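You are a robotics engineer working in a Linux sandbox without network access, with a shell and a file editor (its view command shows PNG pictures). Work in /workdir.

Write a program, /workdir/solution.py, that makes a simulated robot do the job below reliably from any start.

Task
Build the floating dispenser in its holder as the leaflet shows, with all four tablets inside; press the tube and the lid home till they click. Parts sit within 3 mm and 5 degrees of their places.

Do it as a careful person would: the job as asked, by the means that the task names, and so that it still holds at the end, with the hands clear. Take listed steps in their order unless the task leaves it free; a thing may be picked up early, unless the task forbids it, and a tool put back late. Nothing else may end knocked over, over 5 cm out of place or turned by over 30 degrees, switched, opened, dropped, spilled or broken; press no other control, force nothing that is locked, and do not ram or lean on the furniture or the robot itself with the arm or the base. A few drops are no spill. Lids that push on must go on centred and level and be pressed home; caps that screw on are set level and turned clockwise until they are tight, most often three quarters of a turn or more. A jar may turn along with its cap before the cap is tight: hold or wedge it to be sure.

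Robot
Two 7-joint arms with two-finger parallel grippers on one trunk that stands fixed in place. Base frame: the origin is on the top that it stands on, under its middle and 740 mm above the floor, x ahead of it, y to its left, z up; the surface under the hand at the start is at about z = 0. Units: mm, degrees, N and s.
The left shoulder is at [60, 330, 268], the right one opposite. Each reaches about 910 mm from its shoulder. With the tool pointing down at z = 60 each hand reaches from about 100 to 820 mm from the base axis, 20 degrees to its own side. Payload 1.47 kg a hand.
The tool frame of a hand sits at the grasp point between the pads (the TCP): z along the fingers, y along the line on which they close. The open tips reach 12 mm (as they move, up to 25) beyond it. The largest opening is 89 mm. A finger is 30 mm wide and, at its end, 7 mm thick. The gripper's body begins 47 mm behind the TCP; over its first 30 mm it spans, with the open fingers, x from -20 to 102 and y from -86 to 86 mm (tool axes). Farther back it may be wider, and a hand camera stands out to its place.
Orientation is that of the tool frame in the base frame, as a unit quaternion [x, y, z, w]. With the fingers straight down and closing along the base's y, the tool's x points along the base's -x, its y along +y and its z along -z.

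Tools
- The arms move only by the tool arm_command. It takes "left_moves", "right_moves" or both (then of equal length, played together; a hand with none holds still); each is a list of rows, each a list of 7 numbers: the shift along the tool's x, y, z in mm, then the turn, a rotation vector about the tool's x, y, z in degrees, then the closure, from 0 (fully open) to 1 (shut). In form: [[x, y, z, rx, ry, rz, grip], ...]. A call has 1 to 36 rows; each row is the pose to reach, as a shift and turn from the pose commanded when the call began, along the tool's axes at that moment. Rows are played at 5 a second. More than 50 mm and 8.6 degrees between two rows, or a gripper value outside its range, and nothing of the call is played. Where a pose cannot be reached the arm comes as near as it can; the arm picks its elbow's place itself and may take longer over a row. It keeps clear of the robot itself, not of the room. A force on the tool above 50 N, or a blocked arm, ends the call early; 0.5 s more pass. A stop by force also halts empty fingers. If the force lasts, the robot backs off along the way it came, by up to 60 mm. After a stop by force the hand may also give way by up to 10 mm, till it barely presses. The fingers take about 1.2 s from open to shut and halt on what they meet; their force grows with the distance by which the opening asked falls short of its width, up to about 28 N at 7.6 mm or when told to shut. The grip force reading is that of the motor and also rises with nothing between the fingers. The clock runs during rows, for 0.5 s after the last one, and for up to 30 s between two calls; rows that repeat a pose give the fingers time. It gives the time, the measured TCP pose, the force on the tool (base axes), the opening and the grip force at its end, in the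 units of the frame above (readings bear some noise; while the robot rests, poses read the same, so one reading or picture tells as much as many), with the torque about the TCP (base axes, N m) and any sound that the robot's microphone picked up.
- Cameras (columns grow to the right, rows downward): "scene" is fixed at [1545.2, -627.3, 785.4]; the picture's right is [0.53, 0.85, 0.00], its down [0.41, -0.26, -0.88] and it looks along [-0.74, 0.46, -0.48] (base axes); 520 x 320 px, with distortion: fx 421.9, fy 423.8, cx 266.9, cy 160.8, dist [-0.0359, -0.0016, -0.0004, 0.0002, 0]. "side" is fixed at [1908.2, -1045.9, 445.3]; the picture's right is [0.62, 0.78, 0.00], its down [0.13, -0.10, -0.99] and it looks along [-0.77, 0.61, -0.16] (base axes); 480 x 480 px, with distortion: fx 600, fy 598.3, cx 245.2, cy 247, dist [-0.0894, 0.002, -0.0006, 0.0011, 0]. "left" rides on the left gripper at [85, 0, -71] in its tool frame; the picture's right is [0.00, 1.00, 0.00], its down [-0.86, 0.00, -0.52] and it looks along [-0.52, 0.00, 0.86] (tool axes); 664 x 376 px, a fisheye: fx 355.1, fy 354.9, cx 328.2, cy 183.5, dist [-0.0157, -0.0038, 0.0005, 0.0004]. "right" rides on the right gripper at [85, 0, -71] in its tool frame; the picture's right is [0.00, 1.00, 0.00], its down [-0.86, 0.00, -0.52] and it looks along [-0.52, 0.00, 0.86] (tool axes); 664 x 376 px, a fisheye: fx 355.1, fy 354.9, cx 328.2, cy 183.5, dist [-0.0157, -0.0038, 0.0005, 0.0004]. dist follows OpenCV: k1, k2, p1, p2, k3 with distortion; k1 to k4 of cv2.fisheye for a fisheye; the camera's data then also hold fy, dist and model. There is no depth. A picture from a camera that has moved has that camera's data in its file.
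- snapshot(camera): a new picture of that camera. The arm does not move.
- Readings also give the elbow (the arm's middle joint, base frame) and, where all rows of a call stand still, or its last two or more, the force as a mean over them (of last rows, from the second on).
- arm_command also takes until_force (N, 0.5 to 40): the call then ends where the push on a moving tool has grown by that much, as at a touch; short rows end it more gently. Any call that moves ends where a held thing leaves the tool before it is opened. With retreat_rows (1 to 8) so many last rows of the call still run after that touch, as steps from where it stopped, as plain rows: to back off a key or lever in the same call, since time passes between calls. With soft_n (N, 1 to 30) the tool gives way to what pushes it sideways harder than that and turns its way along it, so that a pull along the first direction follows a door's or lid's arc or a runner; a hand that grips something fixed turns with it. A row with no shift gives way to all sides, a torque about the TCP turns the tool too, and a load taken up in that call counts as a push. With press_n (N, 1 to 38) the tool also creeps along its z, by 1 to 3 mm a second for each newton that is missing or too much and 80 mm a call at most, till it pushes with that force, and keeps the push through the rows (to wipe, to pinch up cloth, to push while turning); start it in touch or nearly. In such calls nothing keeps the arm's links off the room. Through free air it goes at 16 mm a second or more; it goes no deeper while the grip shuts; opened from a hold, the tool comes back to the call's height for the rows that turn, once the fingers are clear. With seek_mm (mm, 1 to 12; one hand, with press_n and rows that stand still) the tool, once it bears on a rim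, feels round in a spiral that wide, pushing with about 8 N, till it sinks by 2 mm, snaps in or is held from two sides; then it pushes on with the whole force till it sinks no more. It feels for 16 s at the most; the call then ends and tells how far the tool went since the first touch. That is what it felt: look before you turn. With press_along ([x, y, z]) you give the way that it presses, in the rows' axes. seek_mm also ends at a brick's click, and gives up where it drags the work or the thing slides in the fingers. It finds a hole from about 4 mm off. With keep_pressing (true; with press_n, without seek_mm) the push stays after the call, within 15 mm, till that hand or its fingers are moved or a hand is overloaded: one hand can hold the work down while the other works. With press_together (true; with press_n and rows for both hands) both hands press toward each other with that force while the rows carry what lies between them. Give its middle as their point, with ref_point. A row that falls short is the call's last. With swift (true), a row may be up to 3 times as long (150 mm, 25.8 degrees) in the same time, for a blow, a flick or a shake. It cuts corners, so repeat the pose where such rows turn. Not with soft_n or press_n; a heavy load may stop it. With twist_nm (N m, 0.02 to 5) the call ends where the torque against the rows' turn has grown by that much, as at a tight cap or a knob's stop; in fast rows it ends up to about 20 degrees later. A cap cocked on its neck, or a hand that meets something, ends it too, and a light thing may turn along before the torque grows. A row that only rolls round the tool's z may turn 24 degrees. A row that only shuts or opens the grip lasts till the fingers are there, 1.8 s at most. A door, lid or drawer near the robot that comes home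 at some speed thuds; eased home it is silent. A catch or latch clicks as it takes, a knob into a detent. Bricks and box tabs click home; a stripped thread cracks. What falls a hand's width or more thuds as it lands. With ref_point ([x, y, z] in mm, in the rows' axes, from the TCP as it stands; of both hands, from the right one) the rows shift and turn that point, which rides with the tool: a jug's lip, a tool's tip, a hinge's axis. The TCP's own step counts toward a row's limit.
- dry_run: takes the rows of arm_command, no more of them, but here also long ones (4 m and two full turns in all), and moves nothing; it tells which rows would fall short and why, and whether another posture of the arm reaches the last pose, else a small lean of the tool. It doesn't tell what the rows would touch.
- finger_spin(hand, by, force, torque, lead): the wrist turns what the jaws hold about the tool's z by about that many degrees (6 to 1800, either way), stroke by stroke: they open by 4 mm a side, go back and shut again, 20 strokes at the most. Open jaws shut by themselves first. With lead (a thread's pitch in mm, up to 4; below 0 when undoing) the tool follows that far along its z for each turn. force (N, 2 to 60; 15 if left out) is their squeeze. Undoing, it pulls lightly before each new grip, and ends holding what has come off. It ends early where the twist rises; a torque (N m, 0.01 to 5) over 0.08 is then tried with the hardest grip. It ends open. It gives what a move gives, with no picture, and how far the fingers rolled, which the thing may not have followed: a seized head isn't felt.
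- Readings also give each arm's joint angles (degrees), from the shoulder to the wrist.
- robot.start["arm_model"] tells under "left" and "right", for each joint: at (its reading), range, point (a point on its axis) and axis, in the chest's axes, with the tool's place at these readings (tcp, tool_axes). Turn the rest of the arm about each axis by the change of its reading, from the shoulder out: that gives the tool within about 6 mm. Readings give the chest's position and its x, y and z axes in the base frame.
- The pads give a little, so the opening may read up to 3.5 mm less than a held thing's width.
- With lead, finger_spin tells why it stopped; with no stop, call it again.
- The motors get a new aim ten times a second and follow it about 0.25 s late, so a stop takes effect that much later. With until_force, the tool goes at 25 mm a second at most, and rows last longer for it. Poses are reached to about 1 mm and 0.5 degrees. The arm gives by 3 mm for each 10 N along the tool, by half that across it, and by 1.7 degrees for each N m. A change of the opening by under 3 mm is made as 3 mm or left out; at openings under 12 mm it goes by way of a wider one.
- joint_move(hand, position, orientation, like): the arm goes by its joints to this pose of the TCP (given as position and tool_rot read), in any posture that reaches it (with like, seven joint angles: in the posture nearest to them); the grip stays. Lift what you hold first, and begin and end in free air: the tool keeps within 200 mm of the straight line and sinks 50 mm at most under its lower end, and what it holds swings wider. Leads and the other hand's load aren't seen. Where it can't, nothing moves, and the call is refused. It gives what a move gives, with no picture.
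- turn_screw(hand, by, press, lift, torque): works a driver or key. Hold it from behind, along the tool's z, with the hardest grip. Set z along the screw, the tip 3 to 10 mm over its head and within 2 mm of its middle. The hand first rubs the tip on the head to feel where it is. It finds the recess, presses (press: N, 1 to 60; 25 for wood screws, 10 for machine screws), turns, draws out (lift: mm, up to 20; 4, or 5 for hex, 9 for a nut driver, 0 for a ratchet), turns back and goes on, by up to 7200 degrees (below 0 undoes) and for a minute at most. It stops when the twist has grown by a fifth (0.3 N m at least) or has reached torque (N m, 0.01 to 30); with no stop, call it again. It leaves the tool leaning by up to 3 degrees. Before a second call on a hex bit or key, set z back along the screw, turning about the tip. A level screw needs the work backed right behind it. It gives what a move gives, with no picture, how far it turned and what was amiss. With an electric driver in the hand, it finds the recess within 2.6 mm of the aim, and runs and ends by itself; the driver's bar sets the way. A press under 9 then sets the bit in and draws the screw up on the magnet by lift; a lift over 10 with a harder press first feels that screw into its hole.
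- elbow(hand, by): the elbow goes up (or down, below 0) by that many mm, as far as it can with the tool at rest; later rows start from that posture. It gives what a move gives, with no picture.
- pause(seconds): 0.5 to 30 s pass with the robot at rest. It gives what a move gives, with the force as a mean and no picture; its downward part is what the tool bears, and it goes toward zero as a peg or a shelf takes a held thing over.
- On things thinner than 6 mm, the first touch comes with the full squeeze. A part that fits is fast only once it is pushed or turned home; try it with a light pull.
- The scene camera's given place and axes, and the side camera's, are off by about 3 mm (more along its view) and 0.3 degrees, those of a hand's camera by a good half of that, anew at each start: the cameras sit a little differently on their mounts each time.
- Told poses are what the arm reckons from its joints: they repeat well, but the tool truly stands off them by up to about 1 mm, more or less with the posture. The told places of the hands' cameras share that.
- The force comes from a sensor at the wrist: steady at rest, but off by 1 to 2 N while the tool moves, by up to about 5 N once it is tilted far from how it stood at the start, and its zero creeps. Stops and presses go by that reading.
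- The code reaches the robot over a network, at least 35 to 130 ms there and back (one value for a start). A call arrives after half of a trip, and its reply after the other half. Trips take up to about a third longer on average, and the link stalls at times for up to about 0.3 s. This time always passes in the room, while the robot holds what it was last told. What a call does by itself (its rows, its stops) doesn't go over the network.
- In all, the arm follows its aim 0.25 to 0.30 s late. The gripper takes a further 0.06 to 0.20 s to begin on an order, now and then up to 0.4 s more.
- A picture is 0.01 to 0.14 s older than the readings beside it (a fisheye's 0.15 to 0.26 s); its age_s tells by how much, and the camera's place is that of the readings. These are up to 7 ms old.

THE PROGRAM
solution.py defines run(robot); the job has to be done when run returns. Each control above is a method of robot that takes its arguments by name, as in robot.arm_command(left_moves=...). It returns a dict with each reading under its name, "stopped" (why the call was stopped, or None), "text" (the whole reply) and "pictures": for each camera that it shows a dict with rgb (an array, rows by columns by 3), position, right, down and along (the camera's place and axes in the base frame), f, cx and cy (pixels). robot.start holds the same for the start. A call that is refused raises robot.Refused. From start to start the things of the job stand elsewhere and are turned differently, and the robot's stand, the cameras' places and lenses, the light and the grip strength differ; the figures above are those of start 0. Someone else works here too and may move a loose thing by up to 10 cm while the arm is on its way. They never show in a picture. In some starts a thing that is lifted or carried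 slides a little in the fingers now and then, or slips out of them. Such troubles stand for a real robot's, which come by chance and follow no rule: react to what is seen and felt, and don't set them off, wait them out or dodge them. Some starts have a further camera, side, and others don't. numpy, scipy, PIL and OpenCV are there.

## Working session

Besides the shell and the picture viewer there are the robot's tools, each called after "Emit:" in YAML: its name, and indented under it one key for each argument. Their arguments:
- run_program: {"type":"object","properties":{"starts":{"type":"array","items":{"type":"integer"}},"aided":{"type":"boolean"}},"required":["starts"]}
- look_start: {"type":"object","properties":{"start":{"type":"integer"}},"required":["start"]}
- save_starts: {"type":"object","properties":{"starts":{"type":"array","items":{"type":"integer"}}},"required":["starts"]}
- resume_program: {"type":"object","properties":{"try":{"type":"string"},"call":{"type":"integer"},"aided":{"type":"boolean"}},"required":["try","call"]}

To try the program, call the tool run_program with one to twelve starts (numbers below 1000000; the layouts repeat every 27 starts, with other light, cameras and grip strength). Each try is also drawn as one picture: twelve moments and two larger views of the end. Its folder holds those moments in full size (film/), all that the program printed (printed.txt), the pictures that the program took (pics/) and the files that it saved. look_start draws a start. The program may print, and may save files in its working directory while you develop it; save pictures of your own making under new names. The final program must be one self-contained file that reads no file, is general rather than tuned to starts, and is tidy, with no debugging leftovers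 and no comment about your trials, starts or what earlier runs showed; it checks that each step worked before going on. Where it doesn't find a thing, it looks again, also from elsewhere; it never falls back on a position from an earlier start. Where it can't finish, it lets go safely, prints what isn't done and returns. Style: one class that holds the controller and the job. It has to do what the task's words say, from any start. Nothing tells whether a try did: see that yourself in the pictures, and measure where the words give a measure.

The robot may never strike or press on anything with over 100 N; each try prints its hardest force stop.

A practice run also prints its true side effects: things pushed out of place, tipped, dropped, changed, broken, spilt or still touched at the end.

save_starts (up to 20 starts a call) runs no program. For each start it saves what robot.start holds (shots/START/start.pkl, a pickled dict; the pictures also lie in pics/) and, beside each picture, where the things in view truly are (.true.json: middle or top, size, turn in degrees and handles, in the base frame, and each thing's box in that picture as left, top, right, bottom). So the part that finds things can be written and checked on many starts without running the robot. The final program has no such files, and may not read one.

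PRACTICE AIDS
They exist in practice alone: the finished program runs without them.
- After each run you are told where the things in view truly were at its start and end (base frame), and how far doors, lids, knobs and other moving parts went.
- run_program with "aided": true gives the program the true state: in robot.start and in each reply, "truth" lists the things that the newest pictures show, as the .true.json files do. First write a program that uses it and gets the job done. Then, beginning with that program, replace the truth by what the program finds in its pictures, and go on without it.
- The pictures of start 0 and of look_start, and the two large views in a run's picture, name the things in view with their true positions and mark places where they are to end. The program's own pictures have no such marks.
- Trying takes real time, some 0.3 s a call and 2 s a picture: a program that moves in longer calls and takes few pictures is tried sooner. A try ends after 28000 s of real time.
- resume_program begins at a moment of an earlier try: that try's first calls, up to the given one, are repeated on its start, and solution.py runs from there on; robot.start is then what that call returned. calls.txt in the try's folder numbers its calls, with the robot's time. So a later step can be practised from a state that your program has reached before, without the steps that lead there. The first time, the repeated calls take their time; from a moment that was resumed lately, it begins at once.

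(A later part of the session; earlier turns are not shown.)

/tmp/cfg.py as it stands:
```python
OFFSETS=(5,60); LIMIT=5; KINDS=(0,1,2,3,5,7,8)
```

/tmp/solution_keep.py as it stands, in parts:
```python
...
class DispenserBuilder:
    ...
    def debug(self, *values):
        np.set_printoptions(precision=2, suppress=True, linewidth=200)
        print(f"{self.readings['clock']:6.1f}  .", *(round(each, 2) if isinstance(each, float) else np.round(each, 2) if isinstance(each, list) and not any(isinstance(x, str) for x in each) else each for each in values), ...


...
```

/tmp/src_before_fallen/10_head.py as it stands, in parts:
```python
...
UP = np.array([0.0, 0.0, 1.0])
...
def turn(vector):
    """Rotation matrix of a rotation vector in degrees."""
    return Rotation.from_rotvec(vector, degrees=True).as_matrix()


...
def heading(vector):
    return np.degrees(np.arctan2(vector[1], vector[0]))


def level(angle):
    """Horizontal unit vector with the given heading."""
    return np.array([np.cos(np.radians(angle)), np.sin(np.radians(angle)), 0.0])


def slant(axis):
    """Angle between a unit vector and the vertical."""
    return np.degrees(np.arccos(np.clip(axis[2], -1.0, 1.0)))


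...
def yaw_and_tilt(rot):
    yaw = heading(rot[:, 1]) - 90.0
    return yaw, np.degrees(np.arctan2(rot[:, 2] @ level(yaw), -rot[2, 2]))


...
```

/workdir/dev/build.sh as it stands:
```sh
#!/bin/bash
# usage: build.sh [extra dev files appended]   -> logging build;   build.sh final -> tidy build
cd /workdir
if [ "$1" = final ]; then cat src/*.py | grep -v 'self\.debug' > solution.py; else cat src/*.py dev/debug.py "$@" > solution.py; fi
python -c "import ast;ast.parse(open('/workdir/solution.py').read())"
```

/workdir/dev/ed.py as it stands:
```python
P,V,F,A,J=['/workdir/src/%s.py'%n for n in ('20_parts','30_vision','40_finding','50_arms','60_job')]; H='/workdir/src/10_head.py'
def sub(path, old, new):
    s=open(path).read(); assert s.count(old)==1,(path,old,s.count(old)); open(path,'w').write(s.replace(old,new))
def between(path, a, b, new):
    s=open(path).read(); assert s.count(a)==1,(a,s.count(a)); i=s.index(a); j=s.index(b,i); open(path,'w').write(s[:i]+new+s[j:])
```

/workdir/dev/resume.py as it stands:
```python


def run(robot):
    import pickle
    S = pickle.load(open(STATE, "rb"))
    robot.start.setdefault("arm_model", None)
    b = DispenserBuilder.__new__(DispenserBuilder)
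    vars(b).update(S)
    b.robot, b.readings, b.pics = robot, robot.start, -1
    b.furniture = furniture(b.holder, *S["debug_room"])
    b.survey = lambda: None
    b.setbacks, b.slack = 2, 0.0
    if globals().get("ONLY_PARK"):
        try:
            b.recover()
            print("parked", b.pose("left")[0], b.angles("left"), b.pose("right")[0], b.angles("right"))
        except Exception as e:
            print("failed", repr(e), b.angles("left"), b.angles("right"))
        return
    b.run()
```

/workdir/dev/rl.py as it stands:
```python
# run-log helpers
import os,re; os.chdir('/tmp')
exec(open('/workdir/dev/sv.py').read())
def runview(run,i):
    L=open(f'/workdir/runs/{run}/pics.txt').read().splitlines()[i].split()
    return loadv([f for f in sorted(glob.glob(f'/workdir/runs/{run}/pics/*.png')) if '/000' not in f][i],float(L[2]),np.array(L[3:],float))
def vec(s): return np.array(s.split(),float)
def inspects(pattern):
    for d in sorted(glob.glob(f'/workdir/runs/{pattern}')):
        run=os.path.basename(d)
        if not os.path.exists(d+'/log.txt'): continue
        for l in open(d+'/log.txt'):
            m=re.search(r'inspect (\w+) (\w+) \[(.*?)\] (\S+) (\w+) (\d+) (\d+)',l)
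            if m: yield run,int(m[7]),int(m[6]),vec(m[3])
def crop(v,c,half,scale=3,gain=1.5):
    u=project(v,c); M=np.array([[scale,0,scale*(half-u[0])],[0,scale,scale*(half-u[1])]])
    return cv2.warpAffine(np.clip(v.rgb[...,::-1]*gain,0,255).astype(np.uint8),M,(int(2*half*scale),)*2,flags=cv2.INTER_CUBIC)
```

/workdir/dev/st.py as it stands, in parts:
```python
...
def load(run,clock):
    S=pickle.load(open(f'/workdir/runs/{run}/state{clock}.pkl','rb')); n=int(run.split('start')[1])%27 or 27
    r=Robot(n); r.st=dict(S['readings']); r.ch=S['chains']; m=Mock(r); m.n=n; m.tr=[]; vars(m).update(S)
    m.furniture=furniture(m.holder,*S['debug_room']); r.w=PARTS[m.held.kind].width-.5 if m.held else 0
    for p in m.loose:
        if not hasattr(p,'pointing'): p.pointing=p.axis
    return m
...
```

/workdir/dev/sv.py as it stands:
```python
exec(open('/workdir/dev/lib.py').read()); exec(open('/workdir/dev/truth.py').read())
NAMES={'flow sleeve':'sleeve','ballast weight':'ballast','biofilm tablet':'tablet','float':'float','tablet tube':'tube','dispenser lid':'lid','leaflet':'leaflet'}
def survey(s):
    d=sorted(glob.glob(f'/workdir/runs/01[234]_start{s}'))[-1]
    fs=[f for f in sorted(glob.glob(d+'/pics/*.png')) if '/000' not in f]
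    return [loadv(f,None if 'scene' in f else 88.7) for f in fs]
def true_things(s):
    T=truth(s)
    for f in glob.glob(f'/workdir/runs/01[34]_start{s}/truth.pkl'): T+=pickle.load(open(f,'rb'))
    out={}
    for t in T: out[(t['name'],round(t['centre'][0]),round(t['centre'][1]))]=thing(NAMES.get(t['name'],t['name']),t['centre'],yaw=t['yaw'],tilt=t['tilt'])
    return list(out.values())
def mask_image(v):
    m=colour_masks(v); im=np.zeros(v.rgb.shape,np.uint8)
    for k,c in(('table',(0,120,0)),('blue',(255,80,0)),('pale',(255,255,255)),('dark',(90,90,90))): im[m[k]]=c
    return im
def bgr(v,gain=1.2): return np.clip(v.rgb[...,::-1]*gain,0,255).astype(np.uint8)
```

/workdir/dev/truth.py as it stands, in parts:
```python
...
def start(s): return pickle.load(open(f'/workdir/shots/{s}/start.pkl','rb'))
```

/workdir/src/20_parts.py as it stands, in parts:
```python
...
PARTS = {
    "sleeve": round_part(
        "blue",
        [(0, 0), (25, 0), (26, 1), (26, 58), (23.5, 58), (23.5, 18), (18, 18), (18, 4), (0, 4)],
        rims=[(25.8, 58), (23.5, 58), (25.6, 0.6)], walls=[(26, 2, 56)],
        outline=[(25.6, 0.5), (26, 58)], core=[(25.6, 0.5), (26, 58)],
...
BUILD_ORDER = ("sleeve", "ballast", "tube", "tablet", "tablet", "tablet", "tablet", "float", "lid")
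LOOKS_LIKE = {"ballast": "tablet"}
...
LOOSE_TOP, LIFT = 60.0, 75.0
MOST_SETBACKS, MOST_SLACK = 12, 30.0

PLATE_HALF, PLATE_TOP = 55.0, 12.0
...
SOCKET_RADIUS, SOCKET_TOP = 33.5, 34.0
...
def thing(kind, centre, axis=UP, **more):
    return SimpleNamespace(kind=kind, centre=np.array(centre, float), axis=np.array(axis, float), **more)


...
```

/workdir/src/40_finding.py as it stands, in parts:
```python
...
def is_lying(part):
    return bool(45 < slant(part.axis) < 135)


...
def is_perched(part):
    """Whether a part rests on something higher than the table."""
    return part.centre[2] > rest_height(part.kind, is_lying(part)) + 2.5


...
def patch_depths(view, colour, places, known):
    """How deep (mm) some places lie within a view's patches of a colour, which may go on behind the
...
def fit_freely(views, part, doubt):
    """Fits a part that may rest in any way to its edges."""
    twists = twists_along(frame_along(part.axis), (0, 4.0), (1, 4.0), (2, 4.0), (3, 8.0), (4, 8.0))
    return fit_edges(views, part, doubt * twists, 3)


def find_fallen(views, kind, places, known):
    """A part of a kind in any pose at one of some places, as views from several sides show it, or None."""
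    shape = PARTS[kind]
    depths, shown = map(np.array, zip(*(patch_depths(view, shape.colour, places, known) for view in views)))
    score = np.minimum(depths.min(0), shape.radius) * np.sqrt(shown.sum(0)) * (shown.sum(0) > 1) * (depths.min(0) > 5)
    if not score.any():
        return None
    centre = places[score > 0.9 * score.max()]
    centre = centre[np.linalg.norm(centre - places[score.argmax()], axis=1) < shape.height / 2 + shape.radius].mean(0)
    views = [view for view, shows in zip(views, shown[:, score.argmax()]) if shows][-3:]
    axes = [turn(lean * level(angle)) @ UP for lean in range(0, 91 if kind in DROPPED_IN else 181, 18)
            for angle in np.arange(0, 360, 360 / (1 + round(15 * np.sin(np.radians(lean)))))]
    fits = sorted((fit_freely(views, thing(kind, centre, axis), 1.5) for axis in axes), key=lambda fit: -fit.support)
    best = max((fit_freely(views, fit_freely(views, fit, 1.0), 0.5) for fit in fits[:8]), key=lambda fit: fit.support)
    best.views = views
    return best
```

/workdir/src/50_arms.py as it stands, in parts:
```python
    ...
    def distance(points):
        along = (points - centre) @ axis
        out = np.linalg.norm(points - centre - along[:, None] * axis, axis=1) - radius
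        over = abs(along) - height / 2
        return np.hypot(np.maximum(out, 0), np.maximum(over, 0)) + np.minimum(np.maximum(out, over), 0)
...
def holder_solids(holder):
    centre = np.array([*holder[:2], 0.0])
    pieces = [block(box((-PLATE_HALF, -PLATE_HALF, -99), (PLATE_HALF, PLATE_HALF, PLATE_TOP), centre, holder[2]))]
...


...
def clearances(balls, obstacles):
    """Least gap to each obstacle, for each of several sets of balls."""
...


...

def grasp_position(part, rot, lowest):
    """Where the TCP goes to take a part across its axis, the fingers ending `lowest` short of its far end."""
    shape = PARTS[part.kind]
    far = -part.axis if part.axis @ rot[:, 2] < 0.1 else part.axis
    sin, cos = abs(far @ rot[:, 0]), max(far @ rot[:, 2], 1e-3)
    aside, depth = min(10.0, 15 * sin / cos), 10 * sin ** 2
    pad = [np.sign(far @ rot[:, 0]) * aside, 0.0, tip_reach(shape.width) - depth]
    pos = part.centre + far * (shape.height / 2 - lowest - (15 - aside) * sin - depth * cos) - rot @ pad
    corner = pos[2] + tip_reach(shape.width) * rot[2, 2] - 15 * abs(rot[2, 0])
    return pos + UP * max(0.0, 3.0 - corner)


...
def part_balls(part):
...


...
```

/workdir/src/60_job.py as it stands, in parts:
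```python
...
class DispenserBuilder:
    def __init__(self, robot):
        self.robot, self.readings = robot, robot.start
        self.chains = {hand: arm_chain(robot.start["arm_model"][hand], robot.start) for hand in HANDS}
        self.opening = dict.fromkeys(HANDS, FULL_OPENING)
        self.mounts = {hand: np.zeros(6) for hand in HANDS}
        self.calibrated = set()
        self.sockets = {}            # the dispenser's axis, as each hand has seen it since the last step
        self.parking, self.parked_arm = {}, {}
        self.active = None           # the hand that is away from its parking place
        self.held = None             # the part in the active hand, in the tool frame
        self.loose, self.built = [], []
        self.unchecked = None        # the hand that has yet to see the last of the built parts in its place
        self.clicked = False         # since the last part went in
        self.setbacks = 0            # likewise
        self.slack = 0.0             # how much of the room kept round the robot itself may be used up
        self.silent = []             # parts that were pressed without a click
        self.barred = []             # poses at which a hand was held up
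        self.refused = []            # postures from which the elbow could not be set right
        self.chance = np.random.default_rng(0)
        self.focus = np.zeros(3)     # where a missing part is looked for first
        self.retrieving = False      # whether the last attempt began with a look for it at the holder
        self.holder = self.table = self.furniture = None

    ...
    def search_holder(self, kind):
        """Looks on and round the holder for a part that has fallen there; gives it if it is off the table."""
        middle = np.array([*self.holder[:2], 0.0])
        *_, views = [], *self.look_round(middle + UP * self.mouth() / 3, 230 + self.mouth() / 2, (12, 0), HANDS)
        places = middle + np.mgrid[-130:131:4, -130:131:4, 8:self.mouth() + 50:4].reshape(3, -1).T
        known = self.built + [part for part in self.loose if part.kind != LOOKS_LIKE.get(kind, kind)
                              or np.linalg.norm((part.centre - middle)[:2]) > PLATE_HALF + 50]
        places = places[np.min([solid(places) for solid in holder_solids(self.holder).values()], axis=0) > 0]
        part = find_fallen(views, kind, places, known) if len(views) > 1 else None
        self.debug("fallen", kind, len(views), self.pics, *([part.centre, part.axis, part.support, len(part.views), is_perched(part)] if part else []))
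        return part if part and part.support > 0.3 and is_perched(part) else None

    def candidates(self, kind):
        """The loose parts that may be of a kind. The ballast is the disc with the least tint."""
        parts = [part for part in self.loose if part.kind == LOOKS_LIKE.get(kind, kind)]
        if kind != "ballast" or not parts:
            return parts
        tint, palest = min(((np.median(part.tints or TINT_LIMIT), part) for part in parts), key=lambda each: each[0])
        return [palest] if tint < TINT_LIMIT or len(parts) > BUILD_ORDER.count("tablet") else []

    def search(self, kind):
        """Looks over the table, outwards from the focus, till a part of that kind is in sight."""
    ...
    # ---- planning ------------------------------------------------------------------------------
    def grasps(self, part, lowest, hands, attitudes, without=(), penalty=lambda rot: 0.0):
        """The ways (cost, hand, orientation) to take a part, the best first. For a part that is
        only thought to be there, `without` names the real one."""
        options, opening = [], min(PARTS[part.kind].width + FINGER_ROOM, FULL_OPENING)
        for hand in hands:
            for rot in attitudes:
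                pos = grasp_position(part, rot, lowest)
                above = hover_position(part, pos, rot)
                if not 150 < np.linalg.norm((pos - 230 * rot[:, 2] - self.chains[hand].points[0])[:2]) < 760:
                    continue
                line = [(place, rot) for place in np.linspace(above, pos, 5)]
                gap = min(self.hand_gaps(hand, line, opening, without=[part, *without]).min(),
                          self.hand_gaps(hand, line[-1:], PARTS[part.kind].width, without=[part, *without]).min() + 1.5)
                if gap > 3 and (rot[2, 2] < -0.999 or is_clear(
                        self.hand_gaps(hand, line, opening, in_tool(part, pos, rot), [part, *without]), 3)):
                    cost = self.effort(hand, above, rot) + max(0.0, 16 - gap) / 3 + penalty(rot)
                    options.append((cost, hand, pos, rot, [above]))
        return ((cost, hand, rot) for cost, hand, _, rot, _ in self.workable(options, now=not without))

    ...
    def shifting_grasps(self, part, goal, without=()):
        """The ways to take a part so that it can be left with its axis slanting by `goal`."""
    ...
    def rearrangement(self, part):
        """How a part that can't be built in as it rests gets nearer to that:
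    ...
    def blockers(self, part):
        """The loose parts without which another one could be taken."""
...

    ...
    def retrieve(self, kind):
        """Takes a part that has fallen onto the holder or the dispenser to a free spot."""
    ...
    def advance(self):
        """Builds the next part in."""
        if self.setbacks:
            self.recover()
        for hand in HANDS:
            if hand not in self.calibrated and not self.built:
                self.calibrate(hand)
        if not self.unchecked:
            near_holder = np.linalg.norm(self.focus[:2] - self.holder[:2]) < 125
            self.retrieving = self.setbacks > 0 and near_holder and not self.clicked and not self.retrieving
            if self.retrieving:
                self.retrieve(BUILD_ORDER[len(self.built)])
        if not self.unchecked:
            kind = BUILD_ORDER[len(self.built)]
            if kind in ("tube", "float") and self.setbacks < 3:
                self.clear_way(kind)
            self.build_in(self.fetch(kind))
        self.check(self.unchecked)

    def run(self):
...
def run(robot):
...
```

View /workdir/dev/a.png

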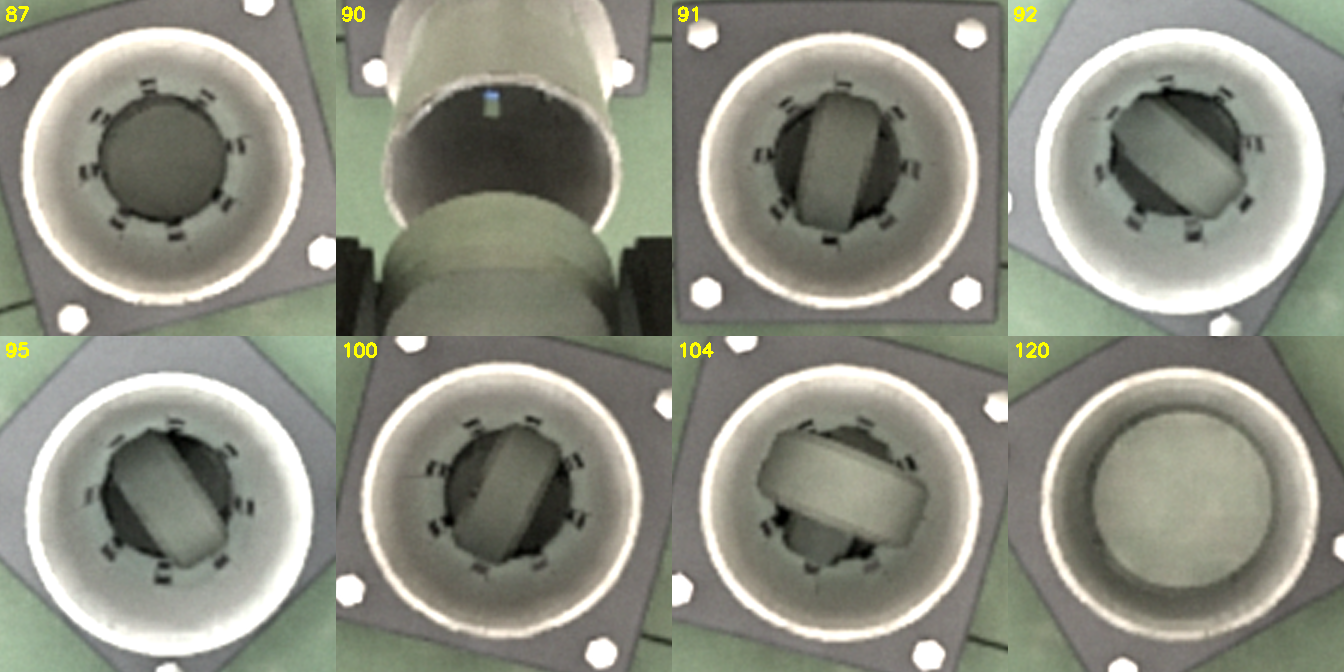

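```bash
cd /workdir
cat > /tmp/e5.py <<'EOF'
exec(open('/workdir/dev/ed.py').read())
s=open(F).read(); i=s.index('def find_fallen(')
s=s[:i]+'''def find_perched(views, kind, places, supports, known):
    """A part of a kind that rests in any pose on one of the `supports` (distance functions), as
    views from several sides show it at some `places` and apart from the `known` parts; or None."""
    shape, gaps = PARTS[kind], np.min([distance(places) for distance in supports], axis=0)
    size = np.hypot(shape.radius, shape.height / 2)
    depths, shown = map(np.array, zip(*(patch_depths(view, shape.colour, places, known) for view in views)))
    score = np.minimum(depths.min(0), shape.radius) * (depths.min(0) > 5) * (shown.sum(0) > 2)
    seed = (score * np.sqrt(shown.sum(0)) * (gaps < size)).argmax()
    if not score[seed] or gaps[seed] >= size:
        return None
    core = places[(score > 0.85 * score[seed]) & (np.linalg.norm(places - places[seed], axis=1) < 1.5 * size)]
    centre, views = core.mean(0), [view for view, shows in zip(views, shown[:, seed]) if shows][-3:]
    if kind == "tube":
        length = np.linalg.eigh((core - centre).T @ (core - centre))[1][:, -1]
        guesses = [thing(kind, centre + shift * length, way * length) for way in (-1, 1) for shift in range(-30, 31, 15)]
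    else:
        guesses = [thing(kind, centre, turn(lean * level(angle)) @ UP) for lean in range(0, 181, 18)
                   for angle in np.arange(0, 360, 360 / (1 + round(15 * np.sin(np.radians(lean)))))]
    fits = sorted((fit_freely(views, guess, 1.5) for guess in guesses), key=lambda fit: -fit.support)[:8]
    best = max((fit_freely(views, fit_freely(views, fit, 1.0), 0.5) for fit in fits), key=lambda fit: fit.support)
    best.views, best.gap = views, clearances([part_balls(best)], supports).min()
    return best


'''
open(F,'w').write(s)
between(J,'''        places = places[np.min([solid(places)''','''    def candidates(self, kind):''','''        supports = [*holder_solids(self.holder).values(), *map(part_solid, self.built)]
        part = find_perched(views, kind, places, supports, known) if views else None
        self.debug("fallen", kind, len(views), self.pics, *([part.centre, part.axis, part.support, part.gap, is_perched(part)] if part else []))
        return part if part and part.support > 0.5 and part.gap < 3 and is_perched(part) else None

''')
EOF
python /tmp/e5.py; cat > dev/fallen.py <<'EOF'
# offline test of find_perched on the 'fallen' lines of runs
exec(open('/workdir/dev/rl.py').read())
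np.set_printoptions(precision=1,suppress=True,linewidth=200)
for d in sys.argv[1:]:
    d='/workdir/runs/'+d; run=os.path.basename(d); states=sorted(int(f.split('state')[-1][:-4]) for f in glob.glob(d+'/state*.pkl'))
    for l in open(d+'/log.txt'):
        m=re.search(r'^\s*(\S+)\s+\. fallen (\w+) (\d+) (\d+)(?: \[(.*?)\] \[.*?\] (\S+))?',l)
        if not m: continue
        S=pickle.load(open(f'{d}/state{max(s for s in states if s<float(m[1]))}.pkl','rb')); kind=m[2]
        views=[runview(run,i) for i in range(int(m[4])-int(m[3])+1,int(m[4])+1)]
        built=S['built']; middle=np.array([*S['holder'][:2],0]); mouth=max([SOCKET_TOP,*map(top_of,built)])
        places=middle+np.mgrid[-130:131:4,-130:131:4,8:mouth+50:4].reshape(3,-1).T
        known=built+[p for p in S['loose'] if p.kind!=LOOKS_LIKE.get(kind,kind) or np.linalg.norm((p.centre-middle)[:2])>PLATE_HALF+50]
        t=time.time(); p=find_perched(views,kind,places,[*holder_solids(S['holder']).values(),*map(part_solid,built)],known)
        print(run[4:],m[1],kind,'was',m[5] and vec(m[5]).round(),m[6],'now',*([p.centre,round(slant(p.axis)),round(p.support,2),round(p.gap,1),is_perched(p)] if p else [None]),f'{time.time()-t:.0f}s',flush=True)
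EOF
(python dev/fallen.py 040_start{1,5,7,8} > /tmp/f1.txt 2>&1 & python dev/fallen.py 040_start{17,19,20,22} > /tmp/f2.txt 2>&1; wait); cat /tmp/f1.txt /tmp/f2.txt
```

```text
start1 130.6 sleeve was None None now None 0s
start5 135.7 sleeve was [ 520. -166.   26.] 0.74 now None 0s
start5 375.6 ballast was [564.  32.  14.] 0.65 now [563.8  31.6  13.9] 32 0.65 0.5 True 15s
start5 533.6 tube was [471. -30.  21.] 0.35 now [468.3 -37.9  27.6] 84 0.72 -0.3 False 8s
start5 609.5 tube was [479.   9.  23.] 0.34 now [468.4 -37.9  27.7] 84 0.75 -0.2 False 8s
start7 113.5 sleeve was [484.  78.  29.] 0.76 now [483.5  78.2  29.5] 179 0.76 16.0 False 24s
start7 226.2 ballast was [390. -35.   7.] 0.8 now None 1s
start7 367.5 tube was [ 457. -141.   46.] 0.34 now [ 442.2 -172.6   21.7] 137 0.36 38.2 False 8s
start7 555.5 tablet was [479.  98. 194.] 0.35 now None 1s
start7 775.1 tablet was [527.  48. 187.] 0.36 now None 1s
start7 929.9 float was [470.  92. 140.] 0.63 now [476.6 114.2 159.1] 73 0.47 81.7 True 18s
start7 1084.1 float was [ 619. -151.  210.] 0.6 now None 1s
start8 126.1 sleeve was [297. 178.  29.] 0.89 now None 0s
start8 479.5 tube was [ 378. -100.   22.] 0.42 now [378.1 -94.3  27.1] 96 0.59 24.6 False 8s
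start8 627.6 tablet was [465. 184. 212.] 0.35 now [382.5  34.3  19.3] 1 0.51 1.0 True 30s
start8 790.7 tablet was [186. 152. 203.] 0.23 now [382.4  34.   19.1] 1 0.55 1.0 True 31s
start8 878.3 tablet was [194. 148. 189.] 0.39 now [382.4  34.5  19.1] 0 0.58 1.1 True 29s
start8 972.5 tablet was [383.  35.  20.] 0.63 now [382.7  34.7  20.1] 1 0.63 1.8 True 18s
start8 1147.5 float was [335. 168.  54.] 0.71 now [332.8 180.3  32.1] 165 0.58 14.0 True 11s
start8 1278.4 float was [338. 167.  58.] 0.83 now [343.7 179.2  31.1] 154 0.47 7.5 True 10s
start17 161.6 sleeve was [521.  24.  38.] 0.72 now [521.1  24.4  37.8] 142 0.72 -1.3 True 28s
start17 428.9 ballast was [553.  13.  11.] 0.5 now None 1s
start17 590.1 ballast was [431. 144.  84.] 0.59 now None 1s
start19 115.4 sleeve was None None now None 0s
start19 391.2 ballast was [602. -43.  13.] 0.52 now [601.7 -42.2   9.4] 176 0.69 -1.8 True 14s
start19 576.4 tube was None None now None 1s
start19 690.8 tablet was [ 433. -102.  171.] 0.35 now None 1s
start19 832.9 tablet was [555. -80.   8.] 0.58 now None 1s
start19 964.3 float was [417.  16.  38.] 0.54 now [418.4  14.2  39.9] 105 0.57 42.0 False 20s
start20 124.9 sleeve was None None now None 1s
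start20 281.5 ballast was [ 362. -153.   87.] 0.52 now None 1s
start20 455.6 tube was [460.  92.  24.] 0.36 now [456.5 114.7  20.1] 111 0.32 25.0 False 7s
start20 630.7 tablet was [340. -38.   7.] 0.64 now None 1s
start20 724.2 tablet was [ 463. -123.    7.] 0.66 now None 1s
start20 875.4 float was [ 508. -157.  134.] 0.42 now [ 527.3 -148.6  132.5] 113 0.42 58.8 True 20s
start20 1024.7 float was [348.  99. 204.] 0.54 now [459.6 -99.2 211.8] 159 0.51 39.6 True 19s
start22 134.1 sleeve was [ 419. -171.   63.] 0.73 now [ 418.6 -170.9   63.1] 0 0.73 -1.5 True 26s
start22 276.8 ballast was [ 351. -203.    6.] 0.67 now [ 351.3 -203.2    6.1] 2 0.67 1.6 False 16s
start22 458.0 tube was [527. -65. 112.] 0.28 now None 1s
start22 631.0 tablet was [545. -35. 144.] 0.29 now None 1s
start22 817.7 float was [ 291. -214.   19.] 0.79 now [ 290.5 -213.9   18.8] 0 0.79 3.0 False 20s
start22 956.2 lid was None None now None 1s
```

```bash
cd /workdir; cat > /tmp/e6.py <<'EOF'
exec(open('/workdir/dev/ed.py').read())
sub(F,'for lean in range(0, 181, 18)','for lean in range(0, 91, 18)')
sub(F,'is_lying(part)) + 2.5','is_lying(part)) + 3.5')
sub(J,'part.support > 0.5 and part.gap < 3','part.support > 0.45 and part.gap < 3')
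EOF
python /tmp/e6.py; for s in 1 5 17; do echo == $s; grep -E "setback|locate|grip|fallen" runs/040_start$s/log.txt | tail -14 | cut -c1-150; ls runs/040_start$s/*.pkl | sed 's/.*state//' | sort -n | tr '\n' ' '; done
cat > /tmp/t6.py <<'EOF'
exec(open('/workdir/dev/st.py').read())
for run in ('040_start1','040_start5'):
    c=max(int(f.split('state')[-1][:-4]) for f in glob.glob(f'/workdir/runs/{run}/state*.pkl')); m=load(run,c)
    print(run,m.slack,[(p.kind,p.centre.round().tolist(),round(heading(p.axis)),round(slant(p.axis))) for p in m.loose])
EOF
python /tmp/t6.py
```

```text
== 1
  62.1  . locate sleeve [218.3  137.26  29.  ] [ 0.13 -0.14  0.  ] 0.0 0.0 0.87 0.83 True [] 0.0 10
  68.2  . grip sleeve 51.7 26.8 [ 0.5  -0.46 -0.01]
  76.1 s  setback: the sleeve slipped out of the fingers
  92.0 s  setback: the sleeve is not seen in its place
 130.6  . fallen sleeve 5 19
 139.1  . locate sleeve [ 201.2  -231.17   26.  ] [0.8  0.17 0.  ] 90.0 90.0 0.75 0.87 True [] 0.0 21
 139.1 s  setback: the sleeve can't be taken where it is
 142.7  . locate sleeve [ 201.07 -231.16   26.  ] [0.26 0.08 0.  ] 90.0 90.0 0.78 0.91 True [] 1.0 22
 142.7 s  setback: the sleeve can't be taken where it is
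 149.1  . locate sleeve [ 201.14 -231.53   26.  ] [0.47 0.02 0.  ] 90.0 90.0 0.64 0.87 True [] 1.0 23
 149.1 s  setback: the sleeve can't be taken where it is
 164.4  . locate sleeve [ 201.04 -231.47   26.  ] [0.68 0.19 0.  ] 90.0 90.0 0.61 0.85 True [] 1.0 24
 164.4 s  setback: the sleeve can't be taken where it is
76.pkl 92.pkl 139.pkl 143.pkl 149.pkl 164.pkl == 5
 474.3  . locate tube [ 624.35 -175.18   62.5 ] [-0.48 -1.16  0.  ] 0.0 0.0 0.69 0.77 True [0. 0.] 1.0 65
 482.0  . grip tube 43.9 26.9 [ 0.25  0.18 -0.39]
 491.2 s  setback: the tube slipped out of the fingers
 504.8 s  setback: the tube is not seen in its place
 533.6  . fallen tube 5 74 [471.01 -30.05  21.31] [-0.03 -0.97  0.26] 0.35 3 False
 566.5  . locate tube [468.03 -38.28  27.3 ] [-0.49  0.05  0.  ] 85.0 85.0 0.82 0.87 True [] 0.22 76
 566.5 s  setback: the tube can't be taken where it is
 571.9  . locate tube [467.66 -38.52  27.3 ] [0.27 0.02 0.  ] 85.0 85.0 0.83 0.72 True [] 0.38 77
 571.9 s  setback: the tube can't be taken where it is
 609.5  . fallen tube 5 82 [479.09   9.41  23.11] [ 0.18  0.91 -0.37] 0.34 3 False
 636.6  . locate tube [468.65 -37.05  27.3 ] [0.42 0.7  0.  ] 85.0 85.0 0.76 0.7 True [] 0.51 83
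 636.6 s  setback: the tube can't be taken where it is
 651.6  . locate tube [467.85 -37.68  27.3 ] [-0.15  0.21  0.  ] 85.0 85.0 0.84 0.88 True [] 0.64 84
 651.6 s  setback: the tube can't be taken where it is
79.pkl 90.pkl 218.pkl 329.pkl 337.pkl 491.pkl 505.pkl 566.pkl 572.pkl 637.pkl 652.pkl == 17
 335.9  . locate sleeve [ 599.87 -123.68   29.  ] [-0.13  1.32  0.  ] 0.57 0.0 0.71 0.56 False [0. 0.] 1.0 48
 342.3  . grip sleeve 51.3 26.0 [ 0.23  0.38 -0.01]
 360.4  . locate tablet [ 492.88 -166.33    6.5 ] [-1.15 -1.2  -1.5 ] 0.0 0.0 0.92 0.96 True [0.19 0.22] 0.0 52
 367.7  . grip ballast 33.6 26.8 [0.52 0.33 0.18]
 375.6 s  setback: the ballast slipped out of the fingers
 381.7 s  setback: the ballast is not seen in its place
 428.9  . fallen ballast 5 64 [552.55  13.44  11.31] [0.27 0.12 0.96] 0.5 3 True
 446.6  . grip ballast 0.0 21.5 [ 0.04 -0.13  0.88]
 450.2 s  setback: the fingers closed to 0.0 mm, which is no ballast
 538.0 s  setback: no ballast is on the table
 549.9 s  setback: the ballast is not seen in its place
 590.1  . fallen ballast 5 91 [430.9  144.19  84.21] [-0.08  0.61  0.79] 0.59 2 True
 601.3  . grip ballast 0.0 21.9 [-0.64 -0.06 -0.26]
 604.3 s  setback: the fingers closed to 0.0 mm, which is no ballast
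116.pkl 124.pkl 266.pkl 376.pkl 382.pkl 450.pkl 538.pkl 550.pkl 604.pkl 040_start1 30.0 [('tablet', [257.0, -175.0, 8.0], 0, 0), ('tablet', [164.0, -52.0, 8.0], 0, 0), ('tube', [439.0, -187.0, 27.0], 90, 85), ('tablet', [-37.0, -335.0, 8.0], 0, 0), ('tablet', [400.0, 58.0, 8.0], 0, 0), ('lid', [229.0, 23.0, 8.0], 0, 0), ('tablet', [201.0, -275.0, 8.0], 0, 0), ('tablet', [391.0, 151.0, 8.0], 0, 0), ('float', [519.0, 241.0, 19.0], 0, 0)]
040_start5 30.0 [('tablet', [419.0, -26.0, 8.0], 0, 0), ('tablet', [451.0, 66.0, 8.0], 0, 0), ('lid', [442.0, -168.0, 8.0], 0, 0), ('float', [663.0, 157.0, 19.0], 0, 0), ('tablet', [366.0, 100.0, 8.0], 0, 0), ('tablet', [278.0, -44.0, 8.0], 0, 0), ('tablet', [581.0, -75.0, 8.0], 0, 0)]
```

```bash
cd /workdir; cat > /tmp/t6.py <<'EOF'
exec(open('/workdir/dev/st.py').read())
for run,c,kind in (('040_start1',139,'sleeve'),('040_start1',149,'sleeve'),('040_start5',566,'tube'),('040_start5',572,'tube'),('034_start19',100,'sleeve'),('034_start5',114,'sleeve')):
    m=load(run,c); vars(m).setdefault('retrieving',False); p=m.candidates(kind)[0]
    near=sorted((o for o in m.loose if o is not p and np.linalg.norm(o.centre-p.centre)<140),key=lambda o:np.linalg.norm(o.centre-p.centre))
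    for slack in (0,10,30):
        m.slack=slack
        g=lambda w:[(h,round(yaw_and_tilt(r)[1])) for _,h,r in islice(m.shifting_grasps(p,0.0,[p,*w]),3)]
        print(run,c,slack,p.centre,round(heading(p.axis)),'alone',g([]),'without all',g(near),'each',[bool(g([o])) for o in near],'shiftable',[bool(m.rearrangement(o)) for o in near])
EOF
python /tmp/t6.py
```

```text
040_start1 139 0 [ 201.2 -231.2   26. ] -3 alone [] without all [('right', 30), ('right', 40), ('left', -30)] each [True, False] shiftable [False, True]
040_start1 139 10 [ 201.2 -231.2   26. ] -3 alone [] without all [('right', 30), ('right', 35), ('left', -35)] each [True, False] shiftable [False, True]
040_start1 139 30 [ 201.2 -231.2   26. ] -3 alone [] without all [('right', 35), ('right', 30), ('right', 25)] each [True, False] shiftable [False, True]
040_start1 149 0 [ 201.1 -231.5   26. ] -3 alone [] without all [('right', 30), ('left', -30), ('right', -30)] each [True, False] shiftable [False, True]
040_start1 149 10 [ 201.1 -231.5   26. ] -3 alone [] without all [('right', 35), ('right', 30), ('left', -45)] each [True, False] shiftable [False, True]
040_start1 149 30 [ 201.1 -231.5   26. ] -3 alone [] without all [('right', 35), ('right', 25), ('right', 30)] each [True, False] shiftable [False, True]
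040_start5 566 0 [468.  -38.3  27.3] 76 alone [] without all [] each [False, False, False, False] shiftable [True, True, False, True]
040_start5 566 10 [468.  -38.3  27.3] 76 alone [] without all [] each [False, False, False, False] shiftable [True, True, False, True]
040_start5 566 30 [468.  -38.3  27.3] 76 alone [] without all [] each [False, False, False, False] shiftable [True, True, False, True]
040_start5 572 0 [467.7 -38.5  27.3] 76 alone [] without all [] each [False, False, False, False] shiftable [True, True, False, True]
040_start5 572 10 [467.7 -38.5  27.3] 76 alone [] without all [] each [False, False, False, False] shiftable [True, True, False, True]
040_start5 572 30 [467.7 -38.5  27.3] 76 alone [] without all [] each [False, False, False, False] shiftable [True, True, False, True]
034_start19 100 0 [ 406.9 -103.5   26. ] 95 alone [] without all [('left', -60), ('left', -40), ('left', -50)] each [True] shiftable [False]
034_start19 100 10 [ 406.9 -103.5   26. ] 95 alone [] without all [('left', -55), ('left', -40), ('left', -45)] each [True] shiftable [False]
034_start19 100 30 [ 406.9 -103.5   26. ] 95 alone [] without all [('left', -50), ('left', -45), ('left', -40)] each [True] shiftable [False]
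034_start5 114 0 [ 741.7 -155.8   26. ] 57 alone [] without all [] each [False] shiftable [False]
034_start5 114 10 [ 741.7 -155.8   26. ] 57 alone [] without all [] each [False] shiftable [False]
034_start5 114 30 [ 741.7 -155.8   26. ] 57 alone [] without all [] each [False] shiftable [False]
```

```bash
cd /workdir; grep -n "grasp_position" src/*.py | cut -c1-170; cat > /tmp/e7.py <<'EOF'
exec(open('/workdir/dev/ed.py').read())
sub(A,'''def grasp_position(part, rot, lowest):
    """Where the TCP goes to take a part across its axis, the fingers ending `lowest` short of its far end."""''','''def grasp_position(part, rot, lowest, floor):
    """Where the TCP goes to take a part across its axis, the fingers ending `lowest` short of its
    far end and no lower than `floor`."""''')
sub(A,'max(0.0, 3.0 - corner)','max(0.0, floor - corner)')
s=open(J).read().replace('grasp_position(','self.grasp_place('); open(J,'w').write(s)
sub(J,'''    def grasps(self, part, lowest,''','''    def grasp_place(self, part, rot, lowest):
        """Where the TCP goes to take a part. Where room is short, the fingers stay above the plate and
        the flat parts while they take a lying sleeve or tube."""
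        high = self.slack >= 20 and is_lying(part) and part.kind in ("sleeve", "tube")
        return grasp_position(part, rot, lowest, PARTS["lid"].height + 3.5 if high else 3.0)

    def grasps(self, part, lowest,''')
EOF
python /tmp/e7.py; cat > /tmp/t6.py <<'EOF'
exec(open('/workdir/dev/st.py').read())
for run,c,kind in (('040_start1',149,'sleeve'),('040_start5',572,'tube'),('034_start19',100,'sleeve'),('034_start5',114,'sleeve')):
    m=load(run,c); vars(m).setdefault('retrieving',False); p=m.candidates(kind)[0]
    for slack in (20,30):
        m.slack=slack; r=m.rearrangement(p)
        print(run,c,slack,p.centre,round(heading(p.axis)),r and (r[0],round(yaw_and_tilt(r[1])[1]),r[2]))
EOF
python /tmp/t6.py
```

```text
src/50_arms.py:181:def grasp_position(part, rot, lowest):
src/60_job.py:480:                pos = grasp_position(part, rot, lowest)
src/60_job.py:556:                held = in_tool(part, grasp_position(part, rot, shifting_grip(part)), rot)
src/60_job.py:592:        self.travel(hand, hover_position(part, grasp_position(part, rot, lowest), rot), rot)
src/60_job.py:608:        kind, shape, pos = target.kind, PARTS[target.kind], grasp_position(target, rot, lowest)
040_start1 149 20 [ 201.1 -231.5   26. ] -3 ('right', 35, 0.0)
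040_start1 149 30 [ 201.1 -231.5   26. ] -3 ('right', 30, 0.0)
040_start5 572 20 [467.7 -38.5  27.3] 76 ('right', 40, 0.0)
040_start5 572 30 [467.7 -38.5  27.3] 76 ('right', 40, 0.0)
034_start19 100 20 [ 406.9 -103.5   26. ] 95 ('left', -40, 0.0)
034_start19 100 30 [ 406.9 -103.5   26. ] 95 ('left', -50, 0.0)
034_start5 114 20 [ 741.7 -155.8   26. ] 57 None
034_start5 114 30 [ 741.7 -155.8   26. ] 57 None
```

```bash
cd /workdir; grep -E " 142\.[67] s" runs/040_start1/calls.txt; grep -E " 571\.[89] s" runs/040_start5/calls.txt; cat > /tmp/cfg2.py <<'EOF'


import glob as _g
EOF
python - <<'EOF'
s=open('/workdir/dev/resume.py').read()
s=s.replace('S = pickle.load(open(STATE, "rb"))','''S = pickle.load(open(STATES[min(STATES, key=lambda t: abs(t - robot.start["clock"]))], "rb"))''')
open('/workdir/dev/resume.py','w').write(s)
EOF
echo 'STATES={143:"/workdir/runs/040_start1/state143.pkl",572:"/workdir/runs/040_start5/state572.pkl"}' > /tmp/cfg2.py; bash dev/build.sh /tmp/cfg2.py dev/resume.py
```

```text
84 142.7 s arm_command
308 571.9 s arm_command
```

Emit:
resume_program:
  try: "040_start1"
  call: 84

```text
start 1: the program ran to its end; ended at 753 s after 325 calls; force stops 0; side effects: none; picture: runs/041_start1/film.png
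truly, at the start (base frame, mm): flow sleeve middle [218.0, 137.0, 29.0], turned 70.0 degrees; ballast weight middle [161.0, -51.0, 7.0], turned -75.0 degrees; biofilm tablet middle [395.0, 154.0, 8.0], turned 99.0 degrees; biofilm tablet middle [257.0, -175.0, 8.0], turned 176.0 degrees; biofilm tablet middle [200.0, -272.0, 8.0], turned -127.0 degrees; biofilm tablet middle [400.0, 57.0, 8.0], turned -58.0 degrees; float middle [521.0, 242.0, 19.0], turned 170.0 degrees; tablet tube middle [435.0, -187.0, 27.0], turned -89.0 degrees; dispenser lid middle [230.0, 19.0, 9.0], turned -20.0 degrees; leaflet middle [654.0, -173.0, 133.0], turned -91.0 degrees
truly, at the end (base frame, mm): flow sleeve middle [326.0, -41.0, 51.0], turned -105.0 degrees; ballast weight middle [160.0, -51.0, 7.0], turned -75.0 degrees; biofilm tablet middle [395.0, 154.0, 8.0], turned 99.0 degrees; biofilm tablet middle [257.0, -175.0, 8.0], turned 176.0 degrees; biofilm tablet middle [200.0, -272.0, 8.0], turned -127.0 degrees; biofilm tablet middle [400.0, 57.0, 8.0], turned -58.0 degrees; float middle [521.0, 242.0, 19.0], turned 170.0 degrees; tablet tube middle [435.0, -187.0, 27.0], turned -89.0 degrees; dispenser lid middle [229.0, 22.0, 9.0], turned -20.0 degrees
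 155.0 s  setback: the sleeve can't be taken where it is
 158.4 s  setback: the sleeve can't be taken where it is
 212.0 s  setback: the sleeve is not where or as it was seen
 330.4 s  setback: the sleeve slipped out of the fingers
 346.7 s  setback: the sleeve is not seen in its place
 484.1 s  setback: no sleeve is on the table
 497.2 s  setback: the sleeve is not seen in its place
 628.8 s  setback: no sleeve is on the table
 644.1 s  setback: the sleeve is not seen in its place
 719.5 s  setback: the sleeve slipped out of the fingers
 743.7 s  setback: the sleeve is not seen in its place
Stopped: the sleeve is not seen in its place.
Not done: the sleeve is not in; the ballast is not in; the tube is not in; the tablet is not in; the tablet is not in; the tablet is not in; the tablet is not in; the float is not in; the lid is not in.
```

Emit:
resume_program:
  try: "040_start5"
  call: 308

```text
start 5: the program ran to its end; ended at 952 s after 239 calls; force stops 0; side effects: none; picture: runs/042_start5/film.png
truly, at the start (base frame, mm): flow sleeve middle [600.0, -149.0, 29.0], turned 51.0 degrees; ballast weight middle [446.0, 150.0, 7.0], turned -81.0 degrees; biofilm tablet middle [366.0, 99.0, 8.0], turned -66.0 degrees; biofilm tablet middle [277.0, -45.0, 8.0], turned -143.0 degrees; biofilm tablet middle [425.0, -24.0, 8.0], turned -21.0 degrees; biofilm tablet middle [452.0, 65.0, 8.0], turned -99.0 degrees; float middle [664.0, 155.0, 19.0], turned 148.0 degrees; tablet tube middle [780.0, -164.0, 27.0], turned 11.0 degrees; dispenser lid middle [447.0, -164.0, 9.0], turned -77.0 degrees; leaflet middle [415.0, -384.0, 133.0], turned -174.0 degrees
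truly, at the end (base frame, mm): flow sleeve middle [551.0, -30.0, 41.0], turned 71.0 degrees; ballast weight middle [550.0, -31.0, 23.0], turned -110.0 degrees; biofilm tablet middle [550.0, -31.0, 42.0], turned -68.0 degrees; biofilm tablet middle [552.0, -30.0, 90.0], turned -126.0 degrees; biofilm tablet middle [550.0, -29.0, 58.0], turned -21.0 degrees; biofilm tablet middle [552.0, -31.0, 74.0], turned -99.0 degrees; float middle [551.0, -30.0, 123.0], turned 124.0 degrees; tablet tube middle [551.0, -30.0, 93.0], turned -44.0 degrees; dispenser lid middle [551.0, -30.0, 151.0], turned -58.0 degrees; leaflet middle [415.0, -384.0, 133.0], turned -174.0 degrees
 625.6 s  setback: the tube can't be taken where it is
 628.8 s  setback: the tube can't be taken where it is
Done: the dispenser is built.
```

```bash
cd /workdir; grep -vE "heard|inspect" runs/041_start1/log.txt | cut -c1-170 | tail -36
```

```text
 175.1  . grip sleeve 50.9 26.0 [-0.49  0.65 -0.23]
 176.5  . held sleeve [ 7.07 -0.22 22.91] [ 5.97 -0.22 -7.02] -39.57 0.47 50.9 4
 184.8  . held sleeve [ 6.79 -0.46 23.12] [-0.27 -0.24  0.21] -40.35 0.44 50.9 5
 189.3  . put sleeve True [ 0.57 -0.62  8.58] 0.0
 207.8  . calibrated right [330.57 -49.77   0.06] [ 0.28 -0.06  0.17  0.02  0.    0.  ] 3
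 212.0  . locate sleeve [ 374.85 -351.37   29.  ] [-0.07 -0.03  0.  ] 0.0 180.0 0.43 0.92 True [0. 0.] 1.0 9
 212.0 s  setback: the sleeve is not where or as it was seen
 221.3  . locate sleeve [ 374.27 -351.22   29.  ] [ 0.02 -0.19  0.  ] 180.0 180.0 0.7 0.91 True [0. 0.] 1.0 10
 227.2  . locate sleeve [ 374.15 -351.63   29.  ] [-0.77 -0.1   0.  ] 180.0 180.0 0.74 0.94 True [0. 0.] 1.0 11
 233.5  . grip sleeve 51.7 26.6 [ 0.09 -0.08  0.36]
 234.9  . held sleeve [ 8.48  0.47 21.33] [-0.06  0.47 -0.27] -151.5 0.76 51.7 12
 244.1  . held sleeve [ 7.76  0.47 21.42] [-0.73 -0.    0.09] -153.53 0.84 51.7 13
 249.0  . put sleeve True [ 0.66 -0.29 -0.1 ] 90.0
 259.0  . locate sleeve [ 400.24 -351.66   26.  ] [ 0.53 -0.2   0.  ] 90.0 90.0 0.83 0.91 True [0. 0.] 1.0 14
 277.6  . locate sleeve [ 398.94 -350.6    26.  ] [-0.27  0.57  0.  ] 90.0 90.0 0.66 0.91 True [0. 0.] 1.0 15
 285.0  . grip sleeve 51.3 26.4 [-0.24  0.39 -0.52]
 286.6  . held sleeve [-7.37  0.06 28.  ] [-0.21  0.06  1.49] 20.06 0.6 51.3 16
 295.4  . held sleeve [-7.72  0.39 28.76] [-0.35  0.33  0.76] 16.53 0.78 50.9 17
 300.5  . put sleeve True [ 0.18 -0.41 -1.37] 0.0
 318.4  . locate sleeve [ 400.4  -350.28   29.  ] [0.55 0.01 0.  ] 0.0 0.0 0.89 0.8 True [0. 0.] 1.0 18
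 325.0  . grip sleeve 52.1 27.0 [-0.2   0.78 -0.01]
 326.2  . held sleeve [ 0.37 -0.24 29.36] [ 0.12 -0.24  0.06] -0.31 0.69 52.1 19
 330.4  . slip stopped in row 10 (right hand): the held thing left the tool; the commanded pose is now the measured one [330.6 -49.5 170.9] 33.8
 330.4 s  setback: the sleeve slipped out of the fingers
 346.7 s  setback: the sleeve is not seen in its place
 370.2  . fallen sleeve 5 27 [333.   -55.84  50.64] [ 0.28 -0.89  0.35] 0.43 -18.77 True
 484.1 s  setback: no sleeve is on the table
 497.2 s  setback: the sleeve is not seen in its place
 628.8 s  setback: no sleeve is on the table
 644.1 s  setback: the sleeve is not seen in its place
 695.5  . fallen sleeve 4 74 [332.06 -56.86  51.75] [ 0.23 -0.88  0.41] 0.61 -19.25 True
 711.4  . refit [332.22 -56.87  52.24] [ 0.23 -0.87  0.43] 0.62 75
 718.0  . grip sleeve 51.3 26.3 [-0.28 -0.36  0.2 ]
 719.5  . slip stopped in row 4 (right hand): the held thing left the tool; the commanded pose is now the measured one [ 343.7 -101.1  128.6] 18.2
 719.5 s  setback: the sleeve slipped out of the fingers
 743.7 s  setback: the sleeve is not seen in its place
```

```bash
cd /workdir; cat > /tmp/e8.py <<'EOF'
exec(open('/workdir/dev/ed.py').read())
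sub(J,'part.support > 0.45 and part.gap < 3','part.support > 0.35 and part.gap < 3')
sub(J,'''                self.retrieve(BUILD_ORDER[len(self.built)])
''','''                self.retrieve(BUILD_ORDER[len(self.built)])
                self.retrieving = False
''')
sub(J,'''# whether the last attempt began with a look for it at the holder''','''# whether the last attempt broke off while a fallen part was being retrieved''')
sub(P,'MOST_SETBACKS, MOST_SLACK = 12, 30.0','MOST_SETBACKS, MOST_SLACK = 18, 30.0')
EOF
python /tmp/e8.py; echo 'OFFSETS=(0,55); LIMIT=8; KINDS=(0,1,2,4,8)' > /tmp/cfg.py; bash dev/build.sh /tmp/cfg.py dev/inject.py
```

```text
(no output)
```

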